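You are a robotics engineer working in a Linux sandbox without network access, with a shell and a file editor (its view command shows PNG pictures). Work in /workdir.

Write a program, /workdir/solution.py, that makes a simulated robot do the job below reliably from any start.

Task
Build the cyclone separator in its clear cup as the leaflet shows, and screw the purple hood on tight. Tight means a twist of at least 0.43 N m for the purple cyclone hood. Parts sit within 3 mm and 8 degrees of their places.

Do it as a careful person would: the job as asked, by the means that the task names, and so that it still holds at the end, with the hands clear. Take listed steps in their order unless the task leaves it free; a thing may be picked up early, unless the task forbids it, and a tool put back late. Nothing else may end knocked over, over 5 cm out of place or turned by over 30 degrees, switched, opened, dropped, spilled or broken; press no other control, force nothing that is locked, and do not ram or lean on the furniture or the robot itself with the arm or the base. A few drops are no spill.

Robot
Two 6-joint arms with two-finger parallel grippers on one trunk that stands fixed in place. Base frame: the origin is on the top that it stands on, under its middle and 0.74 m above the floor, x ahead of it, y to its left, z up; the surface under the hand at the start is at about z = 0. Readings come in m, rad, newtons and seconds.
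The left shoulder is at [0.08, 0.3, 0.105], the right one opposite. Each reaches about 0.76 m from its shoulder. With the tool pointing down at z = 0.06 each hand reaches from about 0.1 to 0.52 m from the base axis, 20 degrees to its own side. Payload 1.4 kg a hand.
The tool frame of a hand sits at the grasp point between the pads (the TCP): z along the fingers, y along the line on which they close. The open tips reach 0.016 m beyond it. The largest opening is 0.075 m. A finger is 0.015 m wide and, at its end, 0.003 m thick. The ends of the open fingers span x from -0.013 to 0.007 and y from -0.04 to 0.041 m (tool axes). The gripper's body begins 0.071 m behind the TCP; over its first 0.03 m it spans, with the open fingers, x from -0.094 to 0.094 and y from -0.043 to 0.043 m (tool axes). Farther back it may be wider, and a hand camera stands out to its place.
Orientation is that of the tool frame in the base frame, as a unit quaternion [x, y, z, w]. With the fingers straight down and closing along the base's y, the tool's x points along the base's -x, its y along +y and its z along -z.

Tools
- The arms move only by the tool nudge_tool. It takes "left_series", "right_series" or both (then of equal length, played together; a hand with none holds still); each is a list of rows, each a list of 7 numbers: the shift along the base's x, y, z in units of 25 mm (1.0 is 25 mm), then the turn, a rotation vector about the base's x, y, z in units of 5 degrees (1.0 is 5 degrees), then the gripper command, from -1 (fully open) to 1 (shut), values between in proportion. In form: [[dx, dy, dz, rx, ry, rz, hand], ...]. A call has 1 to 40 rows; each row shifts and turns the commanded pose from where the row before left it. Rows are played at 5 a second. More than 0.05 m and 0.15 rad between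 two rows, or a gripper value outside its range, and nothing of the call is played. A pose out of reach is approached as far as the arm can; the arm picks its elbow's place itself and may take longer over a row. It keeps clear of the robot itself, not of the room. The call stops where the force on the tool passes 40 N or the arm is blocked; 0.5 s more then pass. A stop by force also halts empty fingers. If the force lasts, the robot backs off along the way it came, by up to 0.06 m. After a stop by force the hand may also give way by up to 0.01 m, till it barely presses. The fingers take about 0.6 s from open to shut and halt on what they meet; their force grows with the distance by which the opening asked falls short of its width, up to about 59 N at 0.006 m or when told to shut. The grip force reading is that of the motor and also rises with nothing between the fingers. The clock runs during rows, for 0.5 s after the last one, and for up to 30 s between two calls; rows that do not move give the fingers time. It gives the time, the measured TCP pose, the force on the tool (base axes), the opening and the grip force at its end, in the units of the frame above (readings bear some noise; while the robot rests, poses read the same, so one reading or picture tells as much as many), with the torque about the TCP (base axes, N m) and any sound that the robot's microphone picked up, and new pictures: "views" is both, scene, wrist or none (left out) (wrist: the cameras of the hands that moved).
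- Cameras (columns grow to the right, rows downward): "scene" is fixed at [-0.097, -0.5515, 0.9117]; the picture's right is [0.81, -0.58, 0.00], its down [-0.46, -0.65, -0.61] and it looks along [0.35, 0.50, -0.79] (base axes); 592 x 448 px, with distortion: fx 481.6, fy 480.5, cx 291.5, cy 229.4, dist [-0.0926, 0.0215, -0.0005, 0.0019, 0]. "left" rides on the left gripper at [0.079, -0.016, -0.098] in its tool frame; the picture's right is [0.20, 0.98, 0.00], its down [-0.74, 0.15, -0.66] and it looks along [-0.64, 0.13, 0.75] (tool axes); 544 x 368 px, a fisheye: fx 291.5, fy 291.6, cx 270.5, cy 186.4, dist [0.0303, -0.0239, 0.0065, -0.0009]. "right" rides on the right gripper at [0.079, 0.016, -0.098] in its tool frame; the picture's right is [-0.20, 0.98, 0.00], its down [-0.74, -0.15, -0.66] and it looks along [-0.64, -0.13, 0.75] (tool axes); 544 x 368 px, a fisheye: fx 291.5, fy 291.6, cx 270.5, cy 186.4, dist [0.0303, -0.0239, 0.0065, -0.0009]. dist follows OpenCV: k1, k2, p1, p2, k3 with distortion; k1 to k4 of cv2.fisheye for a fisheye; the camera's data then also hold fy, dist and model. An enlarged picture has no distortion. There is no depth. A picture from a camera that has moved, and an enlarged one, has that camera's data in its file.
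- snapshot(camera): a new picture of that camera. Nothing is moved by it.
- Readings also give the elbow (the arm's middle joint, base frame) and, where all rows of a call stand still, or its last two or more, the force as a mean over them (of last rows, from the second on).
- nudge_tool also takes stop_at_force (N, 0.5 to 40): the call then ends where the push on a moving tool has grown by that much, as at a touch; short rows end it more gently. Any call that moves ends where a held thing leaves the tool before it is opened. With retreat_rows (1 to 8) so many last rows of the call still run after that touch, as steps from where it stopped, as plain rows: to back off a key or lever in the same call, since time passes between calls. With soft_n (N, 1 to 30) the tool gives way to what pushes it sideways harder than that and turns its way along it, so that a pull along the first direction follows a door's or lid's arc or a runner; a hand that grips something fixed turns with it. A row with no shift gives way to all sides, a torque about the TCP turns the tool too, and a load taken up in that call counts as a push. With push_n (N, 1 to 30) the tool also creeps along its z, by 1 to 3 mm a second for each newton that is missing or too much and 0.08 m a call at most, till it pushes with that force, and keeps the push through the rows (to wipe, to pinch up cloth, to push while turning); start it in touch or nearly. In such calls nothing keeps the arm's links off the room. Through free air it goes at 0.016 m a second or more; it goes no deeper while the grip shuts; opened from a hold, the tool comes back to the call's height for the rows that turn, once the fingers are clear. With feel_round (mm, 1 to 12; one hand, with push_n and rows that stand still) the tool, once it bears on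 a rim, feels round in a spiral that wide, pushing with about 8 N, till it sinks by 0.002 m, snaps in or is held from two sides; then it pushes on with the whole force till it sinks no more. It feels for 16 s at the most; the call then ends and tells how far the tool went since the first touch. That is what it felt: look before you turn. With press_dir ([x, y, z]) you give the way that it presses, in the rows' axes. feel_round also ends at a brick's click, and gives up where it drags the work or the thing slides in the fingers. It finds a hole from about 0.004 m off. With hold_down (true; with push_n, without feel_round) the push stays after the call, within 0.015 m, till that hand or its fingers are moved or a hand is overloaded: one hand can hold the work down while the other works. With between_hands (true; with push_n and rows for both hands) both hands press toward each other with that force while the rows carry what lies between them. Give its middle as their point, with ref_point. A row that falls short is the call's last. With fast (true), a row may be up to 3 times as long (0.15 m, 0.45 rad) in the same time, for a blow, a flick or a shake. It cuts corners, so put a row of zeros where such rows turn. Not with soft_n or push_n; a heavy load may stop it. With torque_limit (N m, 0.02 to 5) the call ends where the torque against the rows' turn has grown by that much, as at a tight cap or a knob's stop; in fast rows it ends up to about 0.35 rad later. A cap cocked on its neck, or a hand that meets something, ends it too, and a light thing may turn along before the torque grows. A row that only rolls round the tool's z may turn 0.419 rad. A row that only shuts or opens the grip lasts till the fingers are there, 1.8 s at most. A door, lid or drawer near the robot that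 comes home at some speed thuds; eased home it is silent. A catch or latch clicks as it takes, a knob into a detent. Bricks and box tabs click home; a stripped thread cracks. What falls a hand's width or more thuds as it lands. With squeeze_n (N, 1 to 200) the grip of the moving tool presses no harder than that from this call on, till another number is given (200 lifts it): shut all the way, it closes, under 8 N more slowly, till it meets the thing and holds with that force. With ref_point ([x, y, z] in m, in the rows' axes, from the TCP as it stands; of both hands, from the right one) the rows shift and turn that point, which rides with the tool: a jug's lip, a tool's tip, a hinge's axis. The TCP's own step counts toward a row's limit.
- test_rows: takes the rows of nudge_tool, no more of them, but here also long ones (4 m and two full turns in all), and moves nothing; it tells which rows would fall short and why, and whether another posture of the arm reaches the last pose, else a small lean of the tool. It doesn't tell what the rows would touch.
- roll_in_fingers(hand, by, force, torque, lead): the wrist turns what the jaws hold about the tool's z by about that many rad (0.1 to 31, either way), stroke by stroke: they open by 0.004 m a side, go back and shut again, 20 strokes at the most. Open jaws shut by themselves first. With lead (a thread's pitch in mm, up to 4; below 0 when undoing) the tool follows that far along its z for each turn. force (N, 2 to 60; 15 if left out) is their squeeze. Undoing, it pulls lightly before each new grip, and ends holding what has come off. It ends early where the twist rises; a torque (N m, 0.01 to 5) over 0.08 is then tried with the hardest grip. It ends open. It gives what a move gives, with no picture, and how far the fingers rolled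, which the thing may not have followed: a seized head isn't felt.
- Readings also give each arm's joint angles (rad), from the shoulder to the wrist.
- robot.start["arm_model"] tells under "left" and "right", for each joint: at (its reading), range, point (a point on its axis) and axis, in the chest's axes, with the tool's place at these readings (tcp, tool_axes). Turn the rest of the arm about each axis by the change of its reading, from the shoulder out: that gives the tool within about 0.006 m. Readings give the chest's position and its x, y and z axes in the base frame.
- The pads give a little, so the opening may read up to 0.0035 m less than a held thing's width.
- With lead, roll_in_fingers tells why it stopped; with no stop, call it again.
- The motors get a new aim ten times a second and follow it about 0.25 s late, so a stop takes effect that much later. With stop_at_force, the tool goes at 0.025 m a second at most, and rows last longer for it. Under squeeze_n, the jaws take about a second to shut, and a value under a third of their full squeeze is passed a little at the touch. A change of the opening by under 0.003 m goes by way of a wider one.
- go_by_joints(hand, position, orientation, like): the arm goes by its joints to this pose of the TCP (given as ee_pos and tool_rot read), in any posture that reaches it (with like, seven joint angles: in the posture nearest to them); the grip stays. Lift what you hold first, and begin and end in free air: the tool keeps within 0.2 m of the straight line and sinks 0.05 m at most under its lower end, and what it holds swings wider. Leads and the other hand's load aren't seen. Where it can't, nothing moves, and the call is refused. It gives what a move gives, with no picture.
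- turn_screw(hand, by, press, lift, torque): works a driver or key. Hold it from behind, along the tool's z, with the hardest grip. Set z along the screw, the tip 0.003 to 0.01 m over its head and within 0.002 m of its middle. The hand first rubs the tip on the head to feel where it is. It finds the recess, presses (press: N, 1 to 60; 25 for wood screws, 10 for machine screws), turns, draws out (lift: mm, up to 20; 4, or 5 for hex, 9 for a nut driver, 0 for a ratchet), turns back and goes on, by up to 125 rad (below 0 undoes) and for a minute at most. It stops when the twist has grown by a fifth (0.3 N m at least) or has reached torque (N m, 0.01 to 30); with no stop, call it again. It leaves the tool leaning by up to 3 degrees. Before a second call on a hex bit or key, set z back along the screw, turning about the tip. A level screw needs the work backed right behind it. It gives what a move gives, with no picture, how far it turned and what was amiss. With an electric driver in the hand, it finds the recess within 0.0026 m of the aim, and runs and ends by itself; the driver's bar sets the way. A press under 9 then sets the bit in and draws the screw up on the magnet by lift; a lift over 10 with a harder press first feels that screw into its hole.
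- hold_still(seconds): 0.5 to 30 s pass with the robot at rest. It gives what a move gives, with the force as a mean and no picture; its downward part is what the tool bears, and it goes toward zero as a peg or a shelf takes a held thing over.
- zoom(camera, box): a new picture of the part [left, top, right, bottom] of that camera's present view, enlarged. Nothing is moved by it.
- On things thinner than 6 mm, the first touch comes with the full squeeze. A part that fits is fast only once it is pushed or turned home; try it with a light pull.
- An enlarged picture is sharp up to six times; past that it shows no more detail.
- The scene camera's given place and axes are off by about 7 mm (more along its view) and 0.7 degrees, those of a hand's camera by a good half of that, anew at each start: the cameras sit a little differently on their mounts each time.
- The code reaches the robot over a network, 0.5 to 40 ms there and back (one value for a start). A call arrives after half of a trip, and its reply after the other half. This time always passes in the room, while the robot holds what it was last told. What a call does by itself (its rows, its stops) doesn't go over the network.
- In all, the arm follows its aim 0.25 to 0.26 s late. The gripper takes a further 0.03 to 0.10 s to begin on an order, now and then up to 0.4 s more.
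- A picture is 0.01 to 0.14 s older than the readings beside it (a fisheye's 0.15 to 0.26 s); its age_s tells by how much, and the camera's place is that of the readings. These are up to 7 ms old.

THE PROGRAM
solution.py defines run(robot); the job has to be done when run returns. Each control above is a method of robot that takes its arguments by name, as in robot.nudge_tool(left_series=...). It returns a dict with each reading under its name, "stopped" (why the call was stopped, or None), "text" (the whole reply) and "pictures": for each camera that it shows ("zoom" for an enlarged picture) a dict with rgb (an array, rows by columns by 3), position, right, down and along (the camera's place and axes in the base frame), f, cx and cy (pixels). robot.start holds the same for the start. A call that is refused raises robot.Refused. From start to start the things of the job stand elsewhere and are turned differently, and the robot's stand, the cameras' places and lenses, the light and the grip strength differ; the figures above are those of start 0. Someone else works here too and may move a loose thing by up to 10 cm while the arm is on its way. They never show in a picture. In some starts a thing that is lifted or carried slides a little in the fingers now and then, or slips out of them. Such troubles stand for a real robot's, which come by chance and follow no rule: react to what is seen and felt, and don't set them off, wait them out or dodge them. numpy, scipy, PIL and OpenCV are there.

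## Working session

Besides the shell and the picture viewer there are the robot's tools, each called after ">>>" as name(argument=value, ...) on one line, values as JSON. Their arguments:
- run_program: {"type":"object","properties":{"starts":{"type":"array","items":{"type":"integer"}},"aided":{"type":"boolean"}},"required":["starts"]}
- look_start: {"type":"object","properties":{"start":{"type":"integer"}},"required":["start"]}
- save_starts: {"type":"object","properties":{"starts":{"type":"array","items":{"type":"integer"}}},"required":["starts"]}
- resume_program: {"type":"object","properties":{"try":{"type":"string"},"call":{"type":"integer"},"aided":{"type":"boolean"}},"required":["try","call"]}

Start 0 reads:
clock: 0.0
left_ee_pos: [0.3964, 0.295, 0.1076]
left_tool_rot: [-0.001, 1.0, -0.005, -0.009]
left_ft_force: [1.3, 0.1, 1.2]
left_moment: [0.0, -0.03, 0.0]
left_gripper_width: 0.0753
left_grip_force: 0.2
left_joint angles: [0.009, 0.44, 0.0, 1.358, 1.361, 1.56, 0.01]
left_elbow: [0.1935, 0.2988, 0.3444]
right_ee_pos: [0.3984, -0.2948, 0.1218]
right_tool_rot: [0.0, 1.0, 0.004, -0.009]
right_ft_force: [0.2, -0.4, -0.6]
right_moment: [-0.01, -0.01, 0.0]
right_gripper_width: 0.0751
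right_grip_force: 0.1
right_joint angles: [0.01, 0.45, 0.0, 1.286, 1.422, 1.562, 0.009]
right_elbow: [0.1941, -0.2973, 0.3408]
chest position: [-0.0, -0.0001, 0.1051]
chest axes: [[1.0, 0.0, 0.0], [0.0, 1.0, 0.0], [0.0, 0.0, 1.0]]
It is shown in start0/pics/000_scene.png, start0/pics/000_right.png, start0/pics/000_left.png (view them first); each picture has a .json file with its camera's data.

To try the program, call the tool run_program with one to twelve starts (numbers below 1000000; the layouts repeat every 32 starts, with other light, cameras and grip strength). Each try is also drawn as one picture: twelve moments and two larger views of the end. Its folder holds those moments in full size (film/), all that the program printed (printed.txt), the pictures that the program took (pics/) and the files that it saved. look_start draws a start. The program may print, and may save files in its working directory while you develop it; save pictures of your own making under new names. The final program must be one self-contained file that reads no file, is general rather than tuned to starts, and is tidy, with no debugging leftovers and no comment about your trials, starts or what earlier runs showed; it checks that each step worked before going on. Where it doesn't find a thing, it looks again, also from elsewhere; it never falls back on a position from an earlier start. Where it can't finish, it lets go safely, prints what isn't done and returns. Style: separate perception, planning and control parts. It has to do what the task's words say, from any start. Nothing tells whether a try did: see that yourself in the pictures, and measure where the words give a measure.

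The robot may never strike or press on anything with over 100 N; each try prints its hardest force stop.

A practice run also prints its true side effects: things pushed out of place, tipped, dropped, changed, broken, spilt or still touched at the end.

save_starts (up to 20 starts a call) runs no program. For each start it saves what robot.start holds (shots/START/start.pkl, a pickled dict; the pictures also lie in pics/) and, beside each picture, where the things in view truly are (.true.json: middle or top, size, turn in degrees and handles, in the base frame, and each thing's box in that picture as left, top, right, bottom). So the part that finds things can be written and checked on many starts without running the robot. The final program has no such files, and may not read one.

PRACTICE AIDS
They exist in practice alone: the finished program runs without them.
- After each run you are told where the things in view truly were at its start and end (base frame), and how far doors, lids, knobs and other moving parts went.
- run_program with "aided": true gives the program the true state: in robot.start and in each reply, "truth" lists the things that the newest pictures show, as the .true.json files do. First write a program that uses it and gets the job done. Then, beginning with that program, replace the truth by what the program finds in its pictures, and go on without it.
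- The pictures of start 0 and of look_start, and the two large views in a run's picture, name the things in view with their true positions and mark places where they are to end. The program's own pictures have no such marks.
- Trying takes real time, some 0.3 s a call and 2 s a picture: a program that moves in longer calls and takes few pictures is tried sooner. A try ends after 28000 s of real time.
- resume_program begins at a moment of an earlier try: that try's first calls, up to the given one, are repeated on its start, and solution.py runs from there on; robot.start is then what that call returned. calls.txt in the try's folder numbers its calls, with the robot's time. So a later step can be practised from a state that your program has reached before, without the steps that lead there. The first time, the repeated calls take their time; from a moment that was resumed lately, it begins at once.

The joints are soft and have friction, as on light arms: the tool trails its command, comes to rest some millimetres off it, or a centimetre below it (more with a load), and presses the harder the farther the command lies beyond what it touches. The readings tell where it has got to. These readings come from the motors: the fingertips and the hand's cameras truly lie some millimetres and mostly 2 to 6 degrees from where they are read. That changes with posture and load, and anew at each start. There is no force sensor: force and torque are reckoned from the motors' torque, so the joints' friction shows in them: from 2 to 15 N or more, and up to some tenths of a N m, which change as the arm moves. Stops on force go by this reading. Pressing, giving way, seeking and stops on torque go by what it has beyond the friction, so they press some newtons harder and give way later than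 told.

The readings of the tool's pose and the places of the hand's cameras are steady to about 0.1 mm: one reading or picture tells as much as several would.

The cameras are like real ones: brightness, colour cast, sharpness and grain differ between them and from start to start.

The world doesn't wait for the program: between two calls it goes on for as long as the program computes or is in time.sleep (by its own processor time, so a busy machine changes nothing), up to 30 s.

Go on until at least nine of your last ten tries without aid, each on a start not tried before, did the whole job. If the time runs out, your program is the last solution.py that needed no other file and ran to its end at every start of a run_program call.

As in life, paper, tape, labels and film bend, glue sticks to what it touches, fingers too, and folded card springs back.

```bash
cd /workdir; ls -laR . | head -50; cat start0/pics/*.json; nproc; free -g; python3 -c "import cv2, numpy, scipy; print(cv2.__version__, numpy.__version__, scipy.__version__)"
```

```text
.:
total 16
drwxr-xr-x  4 agent agent 4096 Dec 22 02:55 .
drwxr-xr-x 22 root  root  4096 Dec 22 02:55 ..
drwxr-xr-x  2 agent agent 4096 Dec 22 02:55 pics
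drwxr-xr-x  3 agent agent 4096 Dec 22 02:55 start0

./pics:
total 8
drwxr-xr-x 2 agent agent 4096 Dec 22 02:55 .
drwxr-xr-x 4 agent agent 4096 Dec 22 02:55 ..

./start0:
total 12
drwxr-xr-x 3 agent agent 4096 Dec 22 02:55 .
drwxr-xr-x 4 agent agent 4096 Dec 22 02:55 ..
drwxr-xr-x 2 agent agent 4096 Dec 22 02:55 pics

./start0/pics:
total 876
drwxr-xr-x 2 agent agent   4096 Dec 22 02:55 .
drwxr-xr-x 3 agent agent   4096 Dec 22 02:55 ..
-rw-r--r-- 1 agent agent    274 Jan  1  1970 000_left.json
-rw-r--r-- 1 agent agent 250006 Jan  1  1970 000_left.png
-rw-r--r-- 1 agent agent    274 Jan  1  1970 000_right.json
-rw-r--r-- 1 agent agent 241738 Jan  1  1970 000_right.png
-rw-r--r-- 1 agent agent    275 Jan  1  1970 000_scene.json
-rw-r--r-- 1 agent agent 372781 Jan  1  1970 000_scene.png
{"position": [0.3198, 0.2808, 0.2064], "right": [-0.2052, 0.9787, -0.0068], "down": [0.7498, 0.1617, 0.6416], "along": [0.629, 0.1266, -0.767], "f": 291.5, "cx": 270.5, "cy": 186.4, "fy": 291.6, "dist": [0.0303, -0.0239, 0.0065, -0.0009], "model": "fisheye", "age_s": 0.234}{"position": [0.3217, -0.2798, 0.2217], "right": [0.2015, 0.9795, 0.004], "down": [0.7503, -0.1569, 0.6422], "along": [0.6297, -0.1264, -0.7665], "f": 291.5, "cx": 270.5, "cy": 186.4, "fy": 291.6, "dist": [0.0303, -0.0239, 0.0065, -0.0009], "model": "fisheye", "age_s": 0.2}{"position": [-0.097, -0.5515, 0.9117], "right": [0.815, -0.5794, 0.0], "down": [-0.4592, -0.646, -0.6098], "along": [0.3533, 0.497, -0.7926], "f": 481.6, "cx": 291.5, "cy": 229.4, "fy": 480.5, "dist": [-0.0926, 0.0215, -0.0005, 0.0019, 0], "model": "radial", "age_s": 0.081}2
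               total        used        free      shared  buff/cache   available
Mem:               3           0           3           0           0           3
Swap:              0           0           0
4.12.0 2.3.5 1.16.1
```

View /workdir/start0/pics/000_scene.png

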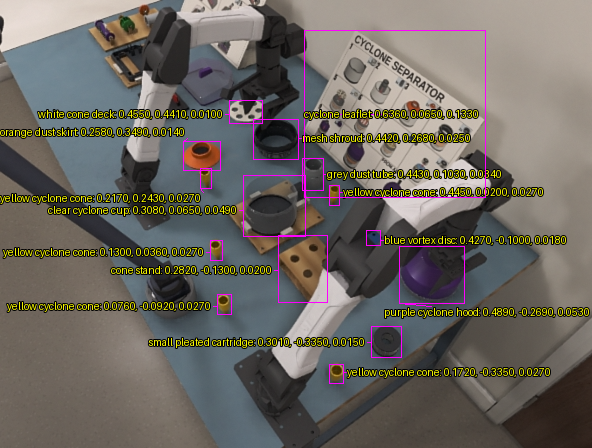

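View /workdir/start0/pics/000_right.png

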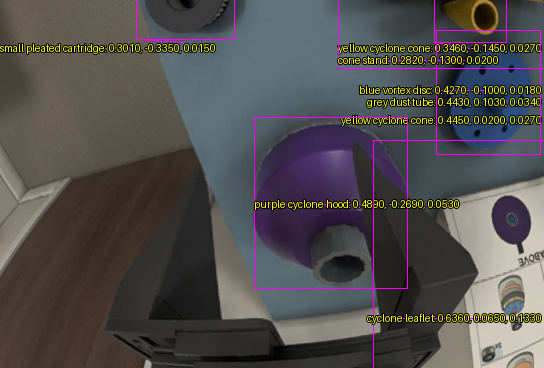

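View /workdir/start0/pics/000_left.png

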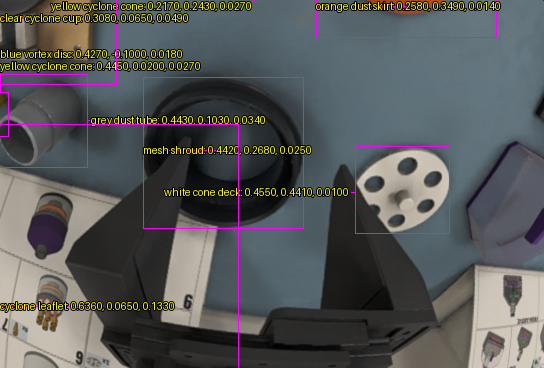

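>>> save_starts(starts=[0,1,2,3,4,5,6,7,8,9,10,11,12,13,14,15])

```text
shots/0: start.pkl, pics/000_scene.true.json, pics/000_right.true.json, pics/000_left.true.json
shots/1: start.pkl, pics/000_scene.true.json, pics/000_right.true.json, pics/000_left.true.json
shots/2: start.pkl, pics/000_scene.true.json, pics/000_right.true.json, pics/000_left.true.json
shots/3: start.pkl, pics/000_scene.true.json, pics/000_right.true.json, pics/000_left.true.json
shots/4: start.pkl, pics/000_scene.true.json, pics/000_right.true.json, pics/000_left.true.json
shots/5: start.pkl, pics/000_scene.true.json, pics/000_right.true.json, pics/000_left.true.json
shots/6: start.pkl, pics/000_scene.true.json, pics/000_right.true.json, pics/000_left.true.json
shots/7: start.pkl, pics/000_scene.true.json, pics/000_right.true.json, pics/000_left.true.json
shots/8: start.pkl, pics/000_scene.true.json, pics/000_right.true.json, pics/000_left.true.json
shots/9: start.pkl, pics/000_scene.true.json, pics/000_right.true.json, pics/000_left.true.json
shots/10: start.pkl, pics/000_scene.true.json, pics/000_right.true.json, pics/000_left.true.json
shots/11: start.pkl, pics/000_scene.true.json, pics/000_right.true.json, pics/000_left.true.json
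shots/12: start.pkl, pics/000_scene.true.json, pics/000_right.true.json, pics/000_left.true.json
shots/13: start.pkl, pics/000_scene.true.json, pics/000_right.true.json, pics/000_left.true.json
shots/14: start.pkl, pics/000_scene.true.json, pics/000_right.true.json, pics/000_left.true.json
shots/15: start.pkl, pics/000_scene.true.json, pics/000_right.true.json, pics/000_left.true.json
```

```bash
cd /workdir; cat > solution.py <<'EOF'
import numpy as np
from PIL import Image
def run(robot):
    print(robot.start.keys())
    print(robot.start['text'])
    print(robot.start['arm_model'])
    print(robot.start.get('truth'))
    print([m for m in dir(robot) if not m.startswith('_')])
    for i,b in enumerate([[300,20,490,200],[320,30,410,120],[390,50,490,150],[310,90,400,170],[380,110,480,200],[230,165,330,265],[170,90,300,190],[260,220,360,320]]):
        r=robot.zoom(camera='scene',box=b)
        print(r['text'])
        p=r['pictures']['zoom']
        print({k:v for k,v in p.items() if k!='rgb'}, p['rgb'].shape)
EOF
```

```text
(no output)
```

>>> run_program(starts=[0], aided=true)

```text
start 0: the program ran to its end; ended at 0 s after 8 calls; force stops 0; side effects: none; picture: runs/002_start0/film.png
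truly, at the start (base frame, m): grey dust tube middle [0.443, 0.103, 0.034], turned 120.0 degrees; orange dust skirt middle [0.258, 0.349, 0.014], turned 76.0 degrees; mesh shroud middle [0.442, 0.268, 0.025], turned 62.0 degrees; white cone deck middle [0.455, 0.441, 0.01], turned 142.0 degrees; yellow cyclone cone middle [0.076, -0.092, 0.027], turned 170.0 degrees; yellow cyclone cone middle [0.217, 0.243, 0.027], turned 12.0 degrees; yellow cyclone cone middle [0.13, 0.036, 0.027], turned -100.0 degrees; yellow cyclone cone middle [0.346, -0.145, 0.027], turned 173.0 degrees; yellow cyclone cone middle [0.172, -0.335, 0.027], turned -73.0 degrees; yellow cyclone cone middle [0.445, 0.02, 0.027], turned 63.0 degrees; blue vortex disc middle [0.427, -0.1, 0.018], turned -90.0 degrees; small pleated cartridge middle [0.301, -0.335, 0.015], turned 140.0 degrees; purple cyclone hood middle [0.489, -0.269, 0.053], turned -121.0 degrees; cone stand middle [0.282, -0.13, 0.02], turned -90.0 degrees; clear cyclone cup middle [0.308, 0.065, 0.049], turned -90.0 degrees; cyclone leaflet middle [0.636, 0.065, 0.133], turned -90.0 degrees
truly, at the end (base frame, m): grey dust tube middle [0.443, 0.103, 0.034], turned 120.0 degrees; orange dust skirt middle [0.258, 0.349, 0.014], turned 76.0 degrees; mesh shroud middle [0.442, 0.268, 0.025], turned 62.0 degrees; white cone deck middle [0.455, 0.441, 0.01], turned 142.0 degrees; yellow cyclone cone middle [0.076, -0.092, 0.027], turned 170.0 degrees; yellow cyclone cone middle [0.217, 0.243, 0.027], turned 12.0 degrees; yellow cyclone cone middle [0.13, 0.036, 0.027], turned -100.0 degrees; yellow cyclone cone middle [0.346, -0.145, 0.027], turned 173.0 degrees; yellow cyclone cone middle [0.172, -0.335, 0.027], turned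 -73.0 degrees; yellow cyclone cone middle [0.445, 0.02, 0.027], turned 63.0 degrees; blue vortex disc middle [0.427, -0.1, 0.018], turned -90.0 degrees; small pleated cartridge middle [0.301, -0.335, 0.015], turned 140.0 degrees; purple cyclone hood middle [0.489, -0.269, 0.053], turned -121.0 degrees; cone stand middle [0.282, -0.13, 0.02], turned -90.0 degrees; clear cyclone cup middle [0.308, 0.065, 0.049], turned -90.0 degrees; cyclone leaflet middle [0.636, 0.065, 0.133], turned -90.0 degrees
065, 0.133], 'size': [0.42, 0.193, 0.265], 'yaw': -90.0, 'tilt': 0, 'foot_top_z': [0.0, 0.265]}]
['Refused', 'start']
2.41 times; it has an f, cx and cy of its own
{'position': array([-0.097 , -0.5515,  0.9117]), 'right': array([ 0.815 , -0.5794,  0.    ]), 'down': array([-0.4592, -0.646 , -0.6098]), 'along': array([ 0.3533,  0.497 , -0.7926]), 'f': 1161.1, 'cx': 39.5, 'cy': 521.4, 'age_s': 0.087} (450, 592, 3)
4.81 times; it has an f, cx and cy of its own
{'position': array([-0.097 , -0.5515,  0.9117]), 'right': array([ 0.815 , -0.5794,  0.    ]), 'down': array([-0.4592, -0.646 , -0.6098]), 'along': array([ 0.3533,  0.497 , -0.7926]), 'f': 2315.6, 'cx': -62.9, 'cy': 980.0, 'age_s': 0.084} (450, 592, 3)
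4.31 times; it has an f, cx and cy of its own
{'position': array([-0.097 , -0.5515,  0.9117]), 'right': array([ 0.815 , -0.5794,  0.    ]), 'down': array([-0.4592, -0.646 , -0.6098]), 'along': array([ 0.3533,  0.497 , -0.7926]), 'f': 2075.9, 'cx': -355.9, 'cy': 795.1, 'age_s': 0.09} (450, 592, 3)
5.52 times; it has an f, cx and cy of its own
{'position': array([-0.097 , -0.5515,  0.9117]), 'right': array([ 0.815 , -0.5794,  0.    ]), 'down': array([-0.4592, -0.646 , -0.6098]), 'along': array([ 0.3533,  0.497 , -0.7926]), 'f': 2657.1, 'cx': -57.3, 'cy': 779.0, 'age_s': 0.077} (450, 592, 3)
4.89 times; it has an f, cx and cy of its own
{'position': array([-0.097 , -0.5515,  0.9117]), 'right': array([ 0.815 , -0.5794,  0.    ]), 'down': array([-0.4592, -0.646 , -0.6098]), 'along': array([ 0.3533,  0.497 , -0.7926]), 'f': 2352.9, 'cx': -389.2, 'cy': 594.8, 'age_s': 0.084} (450, 592, 3)
4.48 times; it has an f, cx and cy of its own
{'position': array([-0.097 , -0.5515,  0.9117]), 'right': array([ 0.815 , -0.5794,  0.    ]), 'down': array([-0.4592, -0.646 , -0.6098]), 'along': array([ 0.3533,  0.497 , -0.7926]), 'f': 2158.9, 'cx': 347.9, 'cy': 290.0, 'age_s': 0.08} (450, 592, 3)
4.41 times; it has an f, cx and cy of its own
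{'position': array([-0.097 , -0.5515,  0.9117]), 'right': array([ 0.815 , -0.5794,  0.    ]), 'down': array([-0.4592, -0.646 , -0.6098]), 'along': array([ 0.3533,  0.497 , -0.7926]), 'f': 2123.9, 'cx': 549.4, 'cy': 624.6, 'age_s': 0.087} (450, 592, 3)
4.48 times; it has an f, cx and cy of its own
{'position': array([-0.097 , -0.5515,  0.9117]), 'right': array([ 0.815 , -0.5794,  0.    ]), 'down': array([-0.4592, -0.646 , -0.6098]), 'along': array([ 0.3533,  0.497 , -0.7926]), 'f': 2155.2, 'cx': 213.0, 'cy': 42.0, 'age_s': 0.083} (450, 592, 3)
```

```bash
cd /workdir; ls runs/*/ runs/*/pics; head -c 9000 runs/002_start0/printed.txt; echo; cat shots/0/pics/000_scene.true.json
```

```text
runs/002_start0/:
calls.txt
film
film.png
pics
printed.txt
solution.py

runs/002_start0/pics:
000_left.json
000_left.png
000_right.json
000_right.png
000_scene.json
000_scene.png
001_zoom.json
001_zoom.png
002_zoom.json
002_zoom.png
003_zoom.json
003_zoom.png
004_zoom.json
004_zoom.png
005_zoom.json
005_zoom.png
006_zoom.json
006_zoom.png
007_zoom.json
007_zoom.png
008_zoom.json
008_zoom.png
dict_keys(['stopped', 'text', 'clock', 'left_ee_pos', 'left_tool_rot', 'left_ft_force', 'left_moment', 'left_gripper_width', 'left_grip_force', 'left_joint angles', 'left_elbow', 'right_ee_pos', 'right_tool_rot', 'right_ft_force', 'right_moment', 'right_gripper_width', 'right_grip_force', 'right_joint angles', 'right_elbow', 'chest position', 'chest axes', 'truth', 'pictures', 'arm_model'])
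clock: 0.0
left_ee_pos: [0.3964, 0.295, 0.1076]
left_tool_rot: [-0.001, 1.0, -0.005, -0.009]
left_ft_force: [1.3, 0.1, 1.2]
left_moment: [0.0, -0.03, 0.0]
left_gripper_width: 0.0753
left_grip_force: 0.2
left_joint angles: [0.009, 0.44, 0.0, 1.358, 1.361, 1.56, 0.01]
left_elbow: [0.1935, 0.2988, 0.3444]
right_ee_pos: [0.3984, -0.2948, 0.1218]
right_tool_rot: [0.0, 1.0, 0.004, -0.009]
right_ft_force: [0.2, -0.4, -0.6]
right_moment: [-0.01, -0.01, 0.0]
right_gripper_width: 0.0751
right_grip_force: 0.1
right_joint angles: [0.01, 0.45, 0.0, 1.286, 1.422, 1.562, 0.009]
right_elbow: [0.1941, -0.2973, 0.3408]
chest position: [-0.0, -0.0001, 0.1051]
chest axes: [[1.0, 0.0, 0.0], [0.0, 1.0, 0.0], [0.0, 0.0, 1.0]]
{'left': {'at': [0.00855, 0.44035, 0.0, 1.35752, 1.36101, 1.56032, 0.0103], 'range': [[-2.58309, 3.01942], [-1.53589, 2.05949], [0.0, 0.0], [0.03491, 3.05433], [-1.53589, 1.53589], [0.03491, 3.10669], [-2.05949, 2.05949]], 'point': [[0.06, 0.3, -0.0409], [0.08, 0.2998, 0.0], [0.08, 0.2998, 0.0], [0.1925, 0.2988, 0.2388], [0.4448, 0.2967, 0.2421], [0.483, 0.2964, 0.1674], [0.4429, 0.2964, 0.1328]], 'axis': [[0.0, 0.0, -1.0], [0.0085, 1.0, 0.0], [0.0, 0.0, 0.0], [0.0085, 1.0, 0.0], [0.0085, 1.0, 0.0], [0.9998, -0.0085, -0.0174], [0.0175, 0.0102, 0.9998]], 'slides': [False, False, False, False, False, False, False], 'tcp': [0.3966, 0.295, 0.0026], 'tool_axes': [[-0.9998, -0.0018, 0.0175], [-0.002, 0.9999, -0.0102], [-0.0175, -0.0102, -0.9998]]}, 'right': {'at': [0.0096, 0.45047, 0.0, 1.28631, 1.42209, 1.56259, 0.0089], 'range': [[-2.58309, 3.01942], [-1.53589, 2.05949], [0.0, 0.0], [0.03491, 3.05433], [-1.53589, 1.53589], [0.03491, 3.10669], [-2.05949, 2.05949]], 'point': [[0.06, -0.3, -0.0409], [0.08, -0.2998, 0.0], [0.08, -0.2998, 0.0], [0.1949, -0.2987, 0.2377], [0.4465,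 -0.2963, 0.2564], [0.4847, -0.2959, 0.1817], [0.4446, -0.296, 0.1471]], 'axis': [[0.0, 0.0, 1.0], [-0.0096, 1.0, 0.0], [0.0, 0.0, 0.0], [-0.0096, 1.0, 0.0], [-0.0096, 1.0, 0.0], [-0.9998, -0.0096, 0.0174], [-0.0174, 0.008, -0.9998]], 'slides': [False, False, False, False, False, False, False], 'tcp': [0.3983, -0.295, 0.0169], 'tool_axes': [[-0.9999, -0.0008, 0.0174], [-0.0006, 1.0, 0.008], [-0.0174, 0.008, -0.9998]]}}
[{'name': 'grey dust tube', 'centre': [0.443, 0.103, 0.034], 'size': [0.051, 0.051, 0.067], 'yaw': 120.0, 'tilt': 0, 'foot_top_z': [0.0, 0.067]}, {'name': 'orange dust skirt', 'centre': [0.258, 0.349, 0.014], 'size': [0.1, 0.1, 0.028], 'yaw': 76.0, 'tilt': 0, 'foot_top_z': [0.0, 0.028]}, {'name': 'mesh shroud', 'centre': [0.442, 0.268, 0.025], 'size': [0.121, 0.121, 0.05], 'yaw': 62.0, 'tilt': 0, 'foot_top_z': [0.0, 0.05]}, {'name': 'white cone deck', 'centre': [0.455, 0.441, 0.01], 'size': [0.104, 0.102, 0.02], 'yaw': 142.0, 'tilt': 0, 'foot_top_z': [0.0, 0.02]}, {'name': 'yellow cyclone cone', 'centre': [0.076, -0.092, 0.027], 'size': [0.024, 0.023, 0.054], 'yaw': 170.0, 'tilt': 0, 'foot_top_z': [0.0, 0.054]}, {'name': 'yellow cyclone cone', 'centre': [0.217, 0.243, 0.027], 'size': [0.024, 0.023, 0.054], 'yaw': 12.0, 'tilt': 0, 'foot_top_z': [0.0, 0.054]}, {'name': 'yellow cyclone cone', 'centre': [0.13, 0.036, 0.027], 'size': [0.024, 0.023, 0.054], 'yaw': -100.0, 'tilt': 0, 'foot_top_z': [0.0, 0.054]}, {'name': 'yellow cyclone cone', 'centre': [0.346, -0.145, 0.027], 'size': [0.024, 0.023, 0.054], 'yaw': 173.0, 'tilt': 0, 'foot_top_z': [0.0, 0.054]}, {'name': 'yellow cyclone cone', 'centre': [0.172, -0.335, 0.027], 'size': [0.024, 0.023, 0.054], 'yaw': -73.0, 'tilt': 0, 'foot_top_z': [0.0, 0.054]}, {'name': 'yellow cyclone cone', 'centre': [0.445, 0.02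, 0.027], 'size': [0.024, 0.023, 0.054], 'yaw': 63.0, 'tilt': 0, 'foot_top_z': [0.0, 0.054]}, {'name': 'blue vortex disc', 'centre': [0.427, -0.1, 0.018], 'size': [0.1, 0.1, 0.036], 'yaw': -90.0, 'tilt': 0, 'foot_top_z': [0.0, 0.036]}, {'name': 'small pleated cartridge', 'centre': [0.301, -0.335, 0.015], 'size': [0.054, 0.054, 0.03], 'yaw': 140.0, 'tilt': 0, 'foot_top_z': [0.0, 0.03]}, {'name': 'purple cyclone hood', 'centre': [0.489, -0.269, 0.053], 'size': [0.13, 0.13, 0.106], 'yaw': -121.0, 'tilt': 0, 'foot_top_z': [0.0, 0.106]}, {'name': 'cone stand', 'centre': [0.282, -0.13, 0.02], 'size': [0.15, 0.1, 0.04], 'yaw': -90.0, 'tilt': 0, 'foot_top_z': [0.0, 0.04]}, {'name': 'clear cyclone cup', 'centre': [0.308, 0.065, 0.049], 'size': [0.122, 0.153, 0.08], 'yaw': -90.0, 'tilt': 0, 'foot_top_z': [0.009, 0.089]}, {'name': 'cyclone leaflet', 'centre': [0.636, 0.065, 0.133], 'size': [0.42, 0.193, 0.265], 'yaw': -90.0, 'tilt': 0, 'foot_top_z': [0.0, 0.265]}]
['Refused', 'start']
2.41 times; it has an f, cx and cy of its own
{'position': array([-0.097 , -0.5515,  0.9117]), 'right': array([ 0.815 , -0.5794,  0.    ]), 'down': array([-0.4592, -0.646 , -0.6098]), 'along': array([ 0.3533,  0.497 , -0.7926]), 'f': 1161.1, 'cx': 39.5, 'cy': 521.4, 'age_s': 0.087} (450, 592, 3)
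4.81 times; it has an f, cx and cy of its own
{'position': array([-0.097 , -0.5515,  0.9117]), 'right': array([ 0.815 , -0.5794,  0.    ]), 'down': array([-0.4592, -0.646 , -0.6098]), 'along': array([ 0.3533,  0.497 , -0.7926]), 'f': 2315.6, 'cx': -62.9, 'cy': 980.0, 'age_s': 0.084} (450, 592, 3)
4.31 times; it has an f, cx and cy of its own
{'position': array([-0.097 , -0.5515,  0.9117]), 'right': array([ 0.815 , -0.5794,  0.    ]), 'down': array([-0.4592, -0.646 , -0.6098]), 'along': array([ 0.3533,  0.497 , -0.7926]), 'f': 2075.9, 'cx': -355.9, 'cy': 795.1, 'age_s': 0.09} (450, 592, 3)
5.52 times; it has an f, cx and cy of its own
{'position': array([-0.097 , -0.5515,  0.9117]), 'right': array([ 0.815 , -0.5794,  0.    ]), 'down': array([-0.4592, -0.646 , -0.6098]), 'along': array([ 0.3533,  0.497 , -0.7926]), 'f': 2657.1, 'cx': -57.3, 'cy': 779.0, 'age_s': 0.077} (450, 592, 3)
4.89 times; it has an f, cx and cy of its own
{'position': array([-0.097 , -0.5515,  0.9117]), 'right': array([ 0.815 , -0.5794,  0.    ]), 'down': array([-0.4592, -0.646 , -0.6098]), 'along': array([ 0.3533,  0.497 , -0.7926]), 'f': 2352.9, 'cx': -389.2, 'cy': 594.8, 'age_s': 0.084} (450, 592, 3)
4.48 times; it has an f, cx and cy of its own
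{'position': array([-0.097 , -0.5515,  0.9117]), 'right': array([ 0.815 , -0.5794,  0.    ]), 'down': array([-0.4592, -0.646 , -0.6098]), 'along': array([ 0.3533,  0.497 , -0.7926]), 'f': 2158.9, 'cx': 347.9, 'cy': 290.0, 'age_s': 0.08} (450, 592, 3)
4.41 times; it has an f, cx and cy of its own
{'position': array([-0.097 , -0.5515,  0.9117]), 'right': array([ 0.815 , -0.5794,  0.    ]), 'down': array([-0.4592, -0.646 , -0.6098]), 'along': array([ 0.3533,  0.497 , -0.7926]), 'f': 2123.9, 'cx': 549.4, 'cy': 624.6, 'age_s': 0.087} (450, 592, 3)
4.48 times; it has an f, cx and cy of its own
{'position': array([-0.097 , -0.5515,  0.9117]), 'right': array([ 0.815 , -0.5794,  0.    ]), 'down': array([-0.4592, -0.646 , -0.6098]), 'along': array([ 0.3533,  0.497 , -0.7926]), 'f': 2155.2, 'cx': 213.0, 'cy': 42.0, 'age_s': 0.083} (450, 592, 3)

{"time_s": 0.0, "things": [{"name": "grey dust tube", "centre": [0.443, 0.103, 0.034], "size": [0.051, 0.051, 0.067], "yaw": 120.0, "tilt": 0, "foot_top_z": [0.0, 0.067], "box": [302, 158, 323, 190]}, {"name": "orange dust skirt", "centre": [0.258, 0.349, 0.014], "size": [0.1, 0.1, 0.028], "yaw": 76.0, "tilt": 0, "foot_top_z": [0.0, 0.028], "box": [183, 141, 220, 170]}, {"name": "mesh shroud", "centre": [0.442, 0.268, 0.025], "size": [0.121, 0.121, 0.05], "yaw": 62.0, "tilt": 0, "foot_top_z": [0.0, 0.05], "box": [253, 119, 298, 159]}, {"name": "white cone deck", "centre": [0.455, 0.441, 0.01], "size": [0.104, 0.102, 0.02], "yaw": 142.0, "tilt": 0, "foot_top_z": [0.0, 0.02], "box": [229, 100, 262, 123]}, {"name": "yellow cyclone cone", "centre": [0.076, -0.092, 0.027], "size": [0.024, 0.023, 0.054], "yaw": 170.0, "tilt": 0, "foot_top_z": [0.0, 0.054], "box": [217, 294, 231, 314]}, {"name": "yellow cyclone cone", "centre": [0.217, 0.243, 0.027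], "size": [0.024, 0.023, 0.054], "yaw": 12.0, "tilt": 0, "foot_top_z": [0.0, 0.054], "box": [200, 168, 211, 188]}, {"name": "yellow cyclone cone", "centre": [0.13, 0.036, 0.027], "size": [0.024, 0.023, 0.054], "yaw": -100.0, "tilt": 0, "foot_top_z": [0.0, 0.054], "box": [210, 240, 222, 260]}, {"name": "yellow cyclone cone", "centre": [0.346, -0.145, 0.027], "size": [0.024, 0.023, 0.054], "yaw": 173.0, "tilt": 0, "foot_top_z": [0.0, 0.054]}, {"name": "yellow cyclone cone", "centre": [0.172, -0.335, 0.027], "size": [0.024, 0.023, 0.054], "yaw": -73.0, "tilt": 0, "foot_top_z": [0.0, 0.054], "box": [329, 364, 343, 383]}, {"name": "yellow cyclone cone", "centre": [0.445, 0.02, 0.027], "size": [0.024, 0.023, 0.054], "yaw": 63.0, "tilt": 0, "foot_top_z": [0.0, 0.054], "box": [329, 185, 339, 205]}, {"name": "blue vortex disc", "centre": [0.427, -0.1, 0.018], "size": [0.1, 0.1, 0.036], "yaw": -90.0, "tilt": 0, "foot_top_z": [0.0, 0.036], "box": [366, 230, 380, 245]}, {"name": "small pleated cartridge", "centre": [0.301, -0.335, 0.015], "size": [0.054, 0.054, 0.03], "yaw": 140.0, "tilt": 0, "foot_top_z": [0.0, 0.03], "box": [371, 326, 401, 357]}, {"name": "purple cyclone hood", "centre": [0.489, -0.269, 0.053], "size": [0.13, 0.13, 0.106], "yaw": -121.0, "tilt": 0, "foot_top_z": [0.0, 0.106], "box": [399, 246, 464, 303]}, {"name": "cone stand", "centre": [0.282, -0.13, 0.02], "size": [0.15, 0.1, 0.04], "yaw": -90.0, "tilt": 0, "foot_top_z": [0.0, 0.04], "box": [278, 235, 327, 302]}, {"name": "clear cyclone cup", "centre": [0.308, 0.065, 0.049], "size": [0.122, 0.153, 0.08], "yaw": -90.0, "tilt": 0, "foot_top_z": [0.009, 0.089], "box": [243, 175, 305, 236]}, {"name": "cyclone leaflet", "centre": [0.636, 0.065, 0.133], "size": [0.42, 0.193, 0.265], "yaw": -90.0, "tilt": 0, "foot_top_z":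 [0.0, 0.265], "box": [304, 30, 485, 197]}]}
```

View /workdir/runs/002_start0/pics/001_zoom.png

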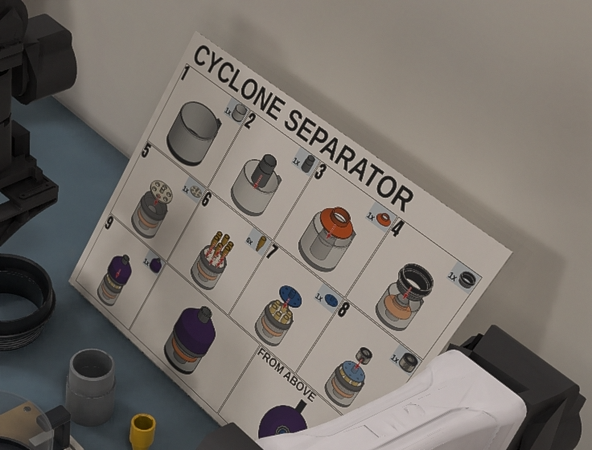

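```bash
cd /workdir; cat > mont.py <<'EOF'
import sys
from PIL import Image
out=sys.argv[1]; cols=int(sys.argv[2]); scale=float(sys.argv[3]); fs=sys.argv[4:]
ims=[Image.open(f).convert('RGB') for f in fs]
ims=[i.resize((int(i.width*scale),int(i.height*scale)),Image.LANCZOS) for i in ims]
w=max(i.width for i in ims);h=max(i.height for i in ims)
rows=(len(ims)+cols-1)//cols
M=Image.new('RGB',(w*cols,h*rows))
for k,i in enumerate(ims): M.paste(i,((k%cols)*w,(k//cols)*h))
M.save(out)
EOF
python3 mont.py /tmp/m.png 2 1 runs/002_start0/pics/00[2345]_zoom.png; python3 mont.py /tmp/m2.png 2 1 runs/002_start0/pics/00[678]_zoom.png
```

```text
(no output)
```

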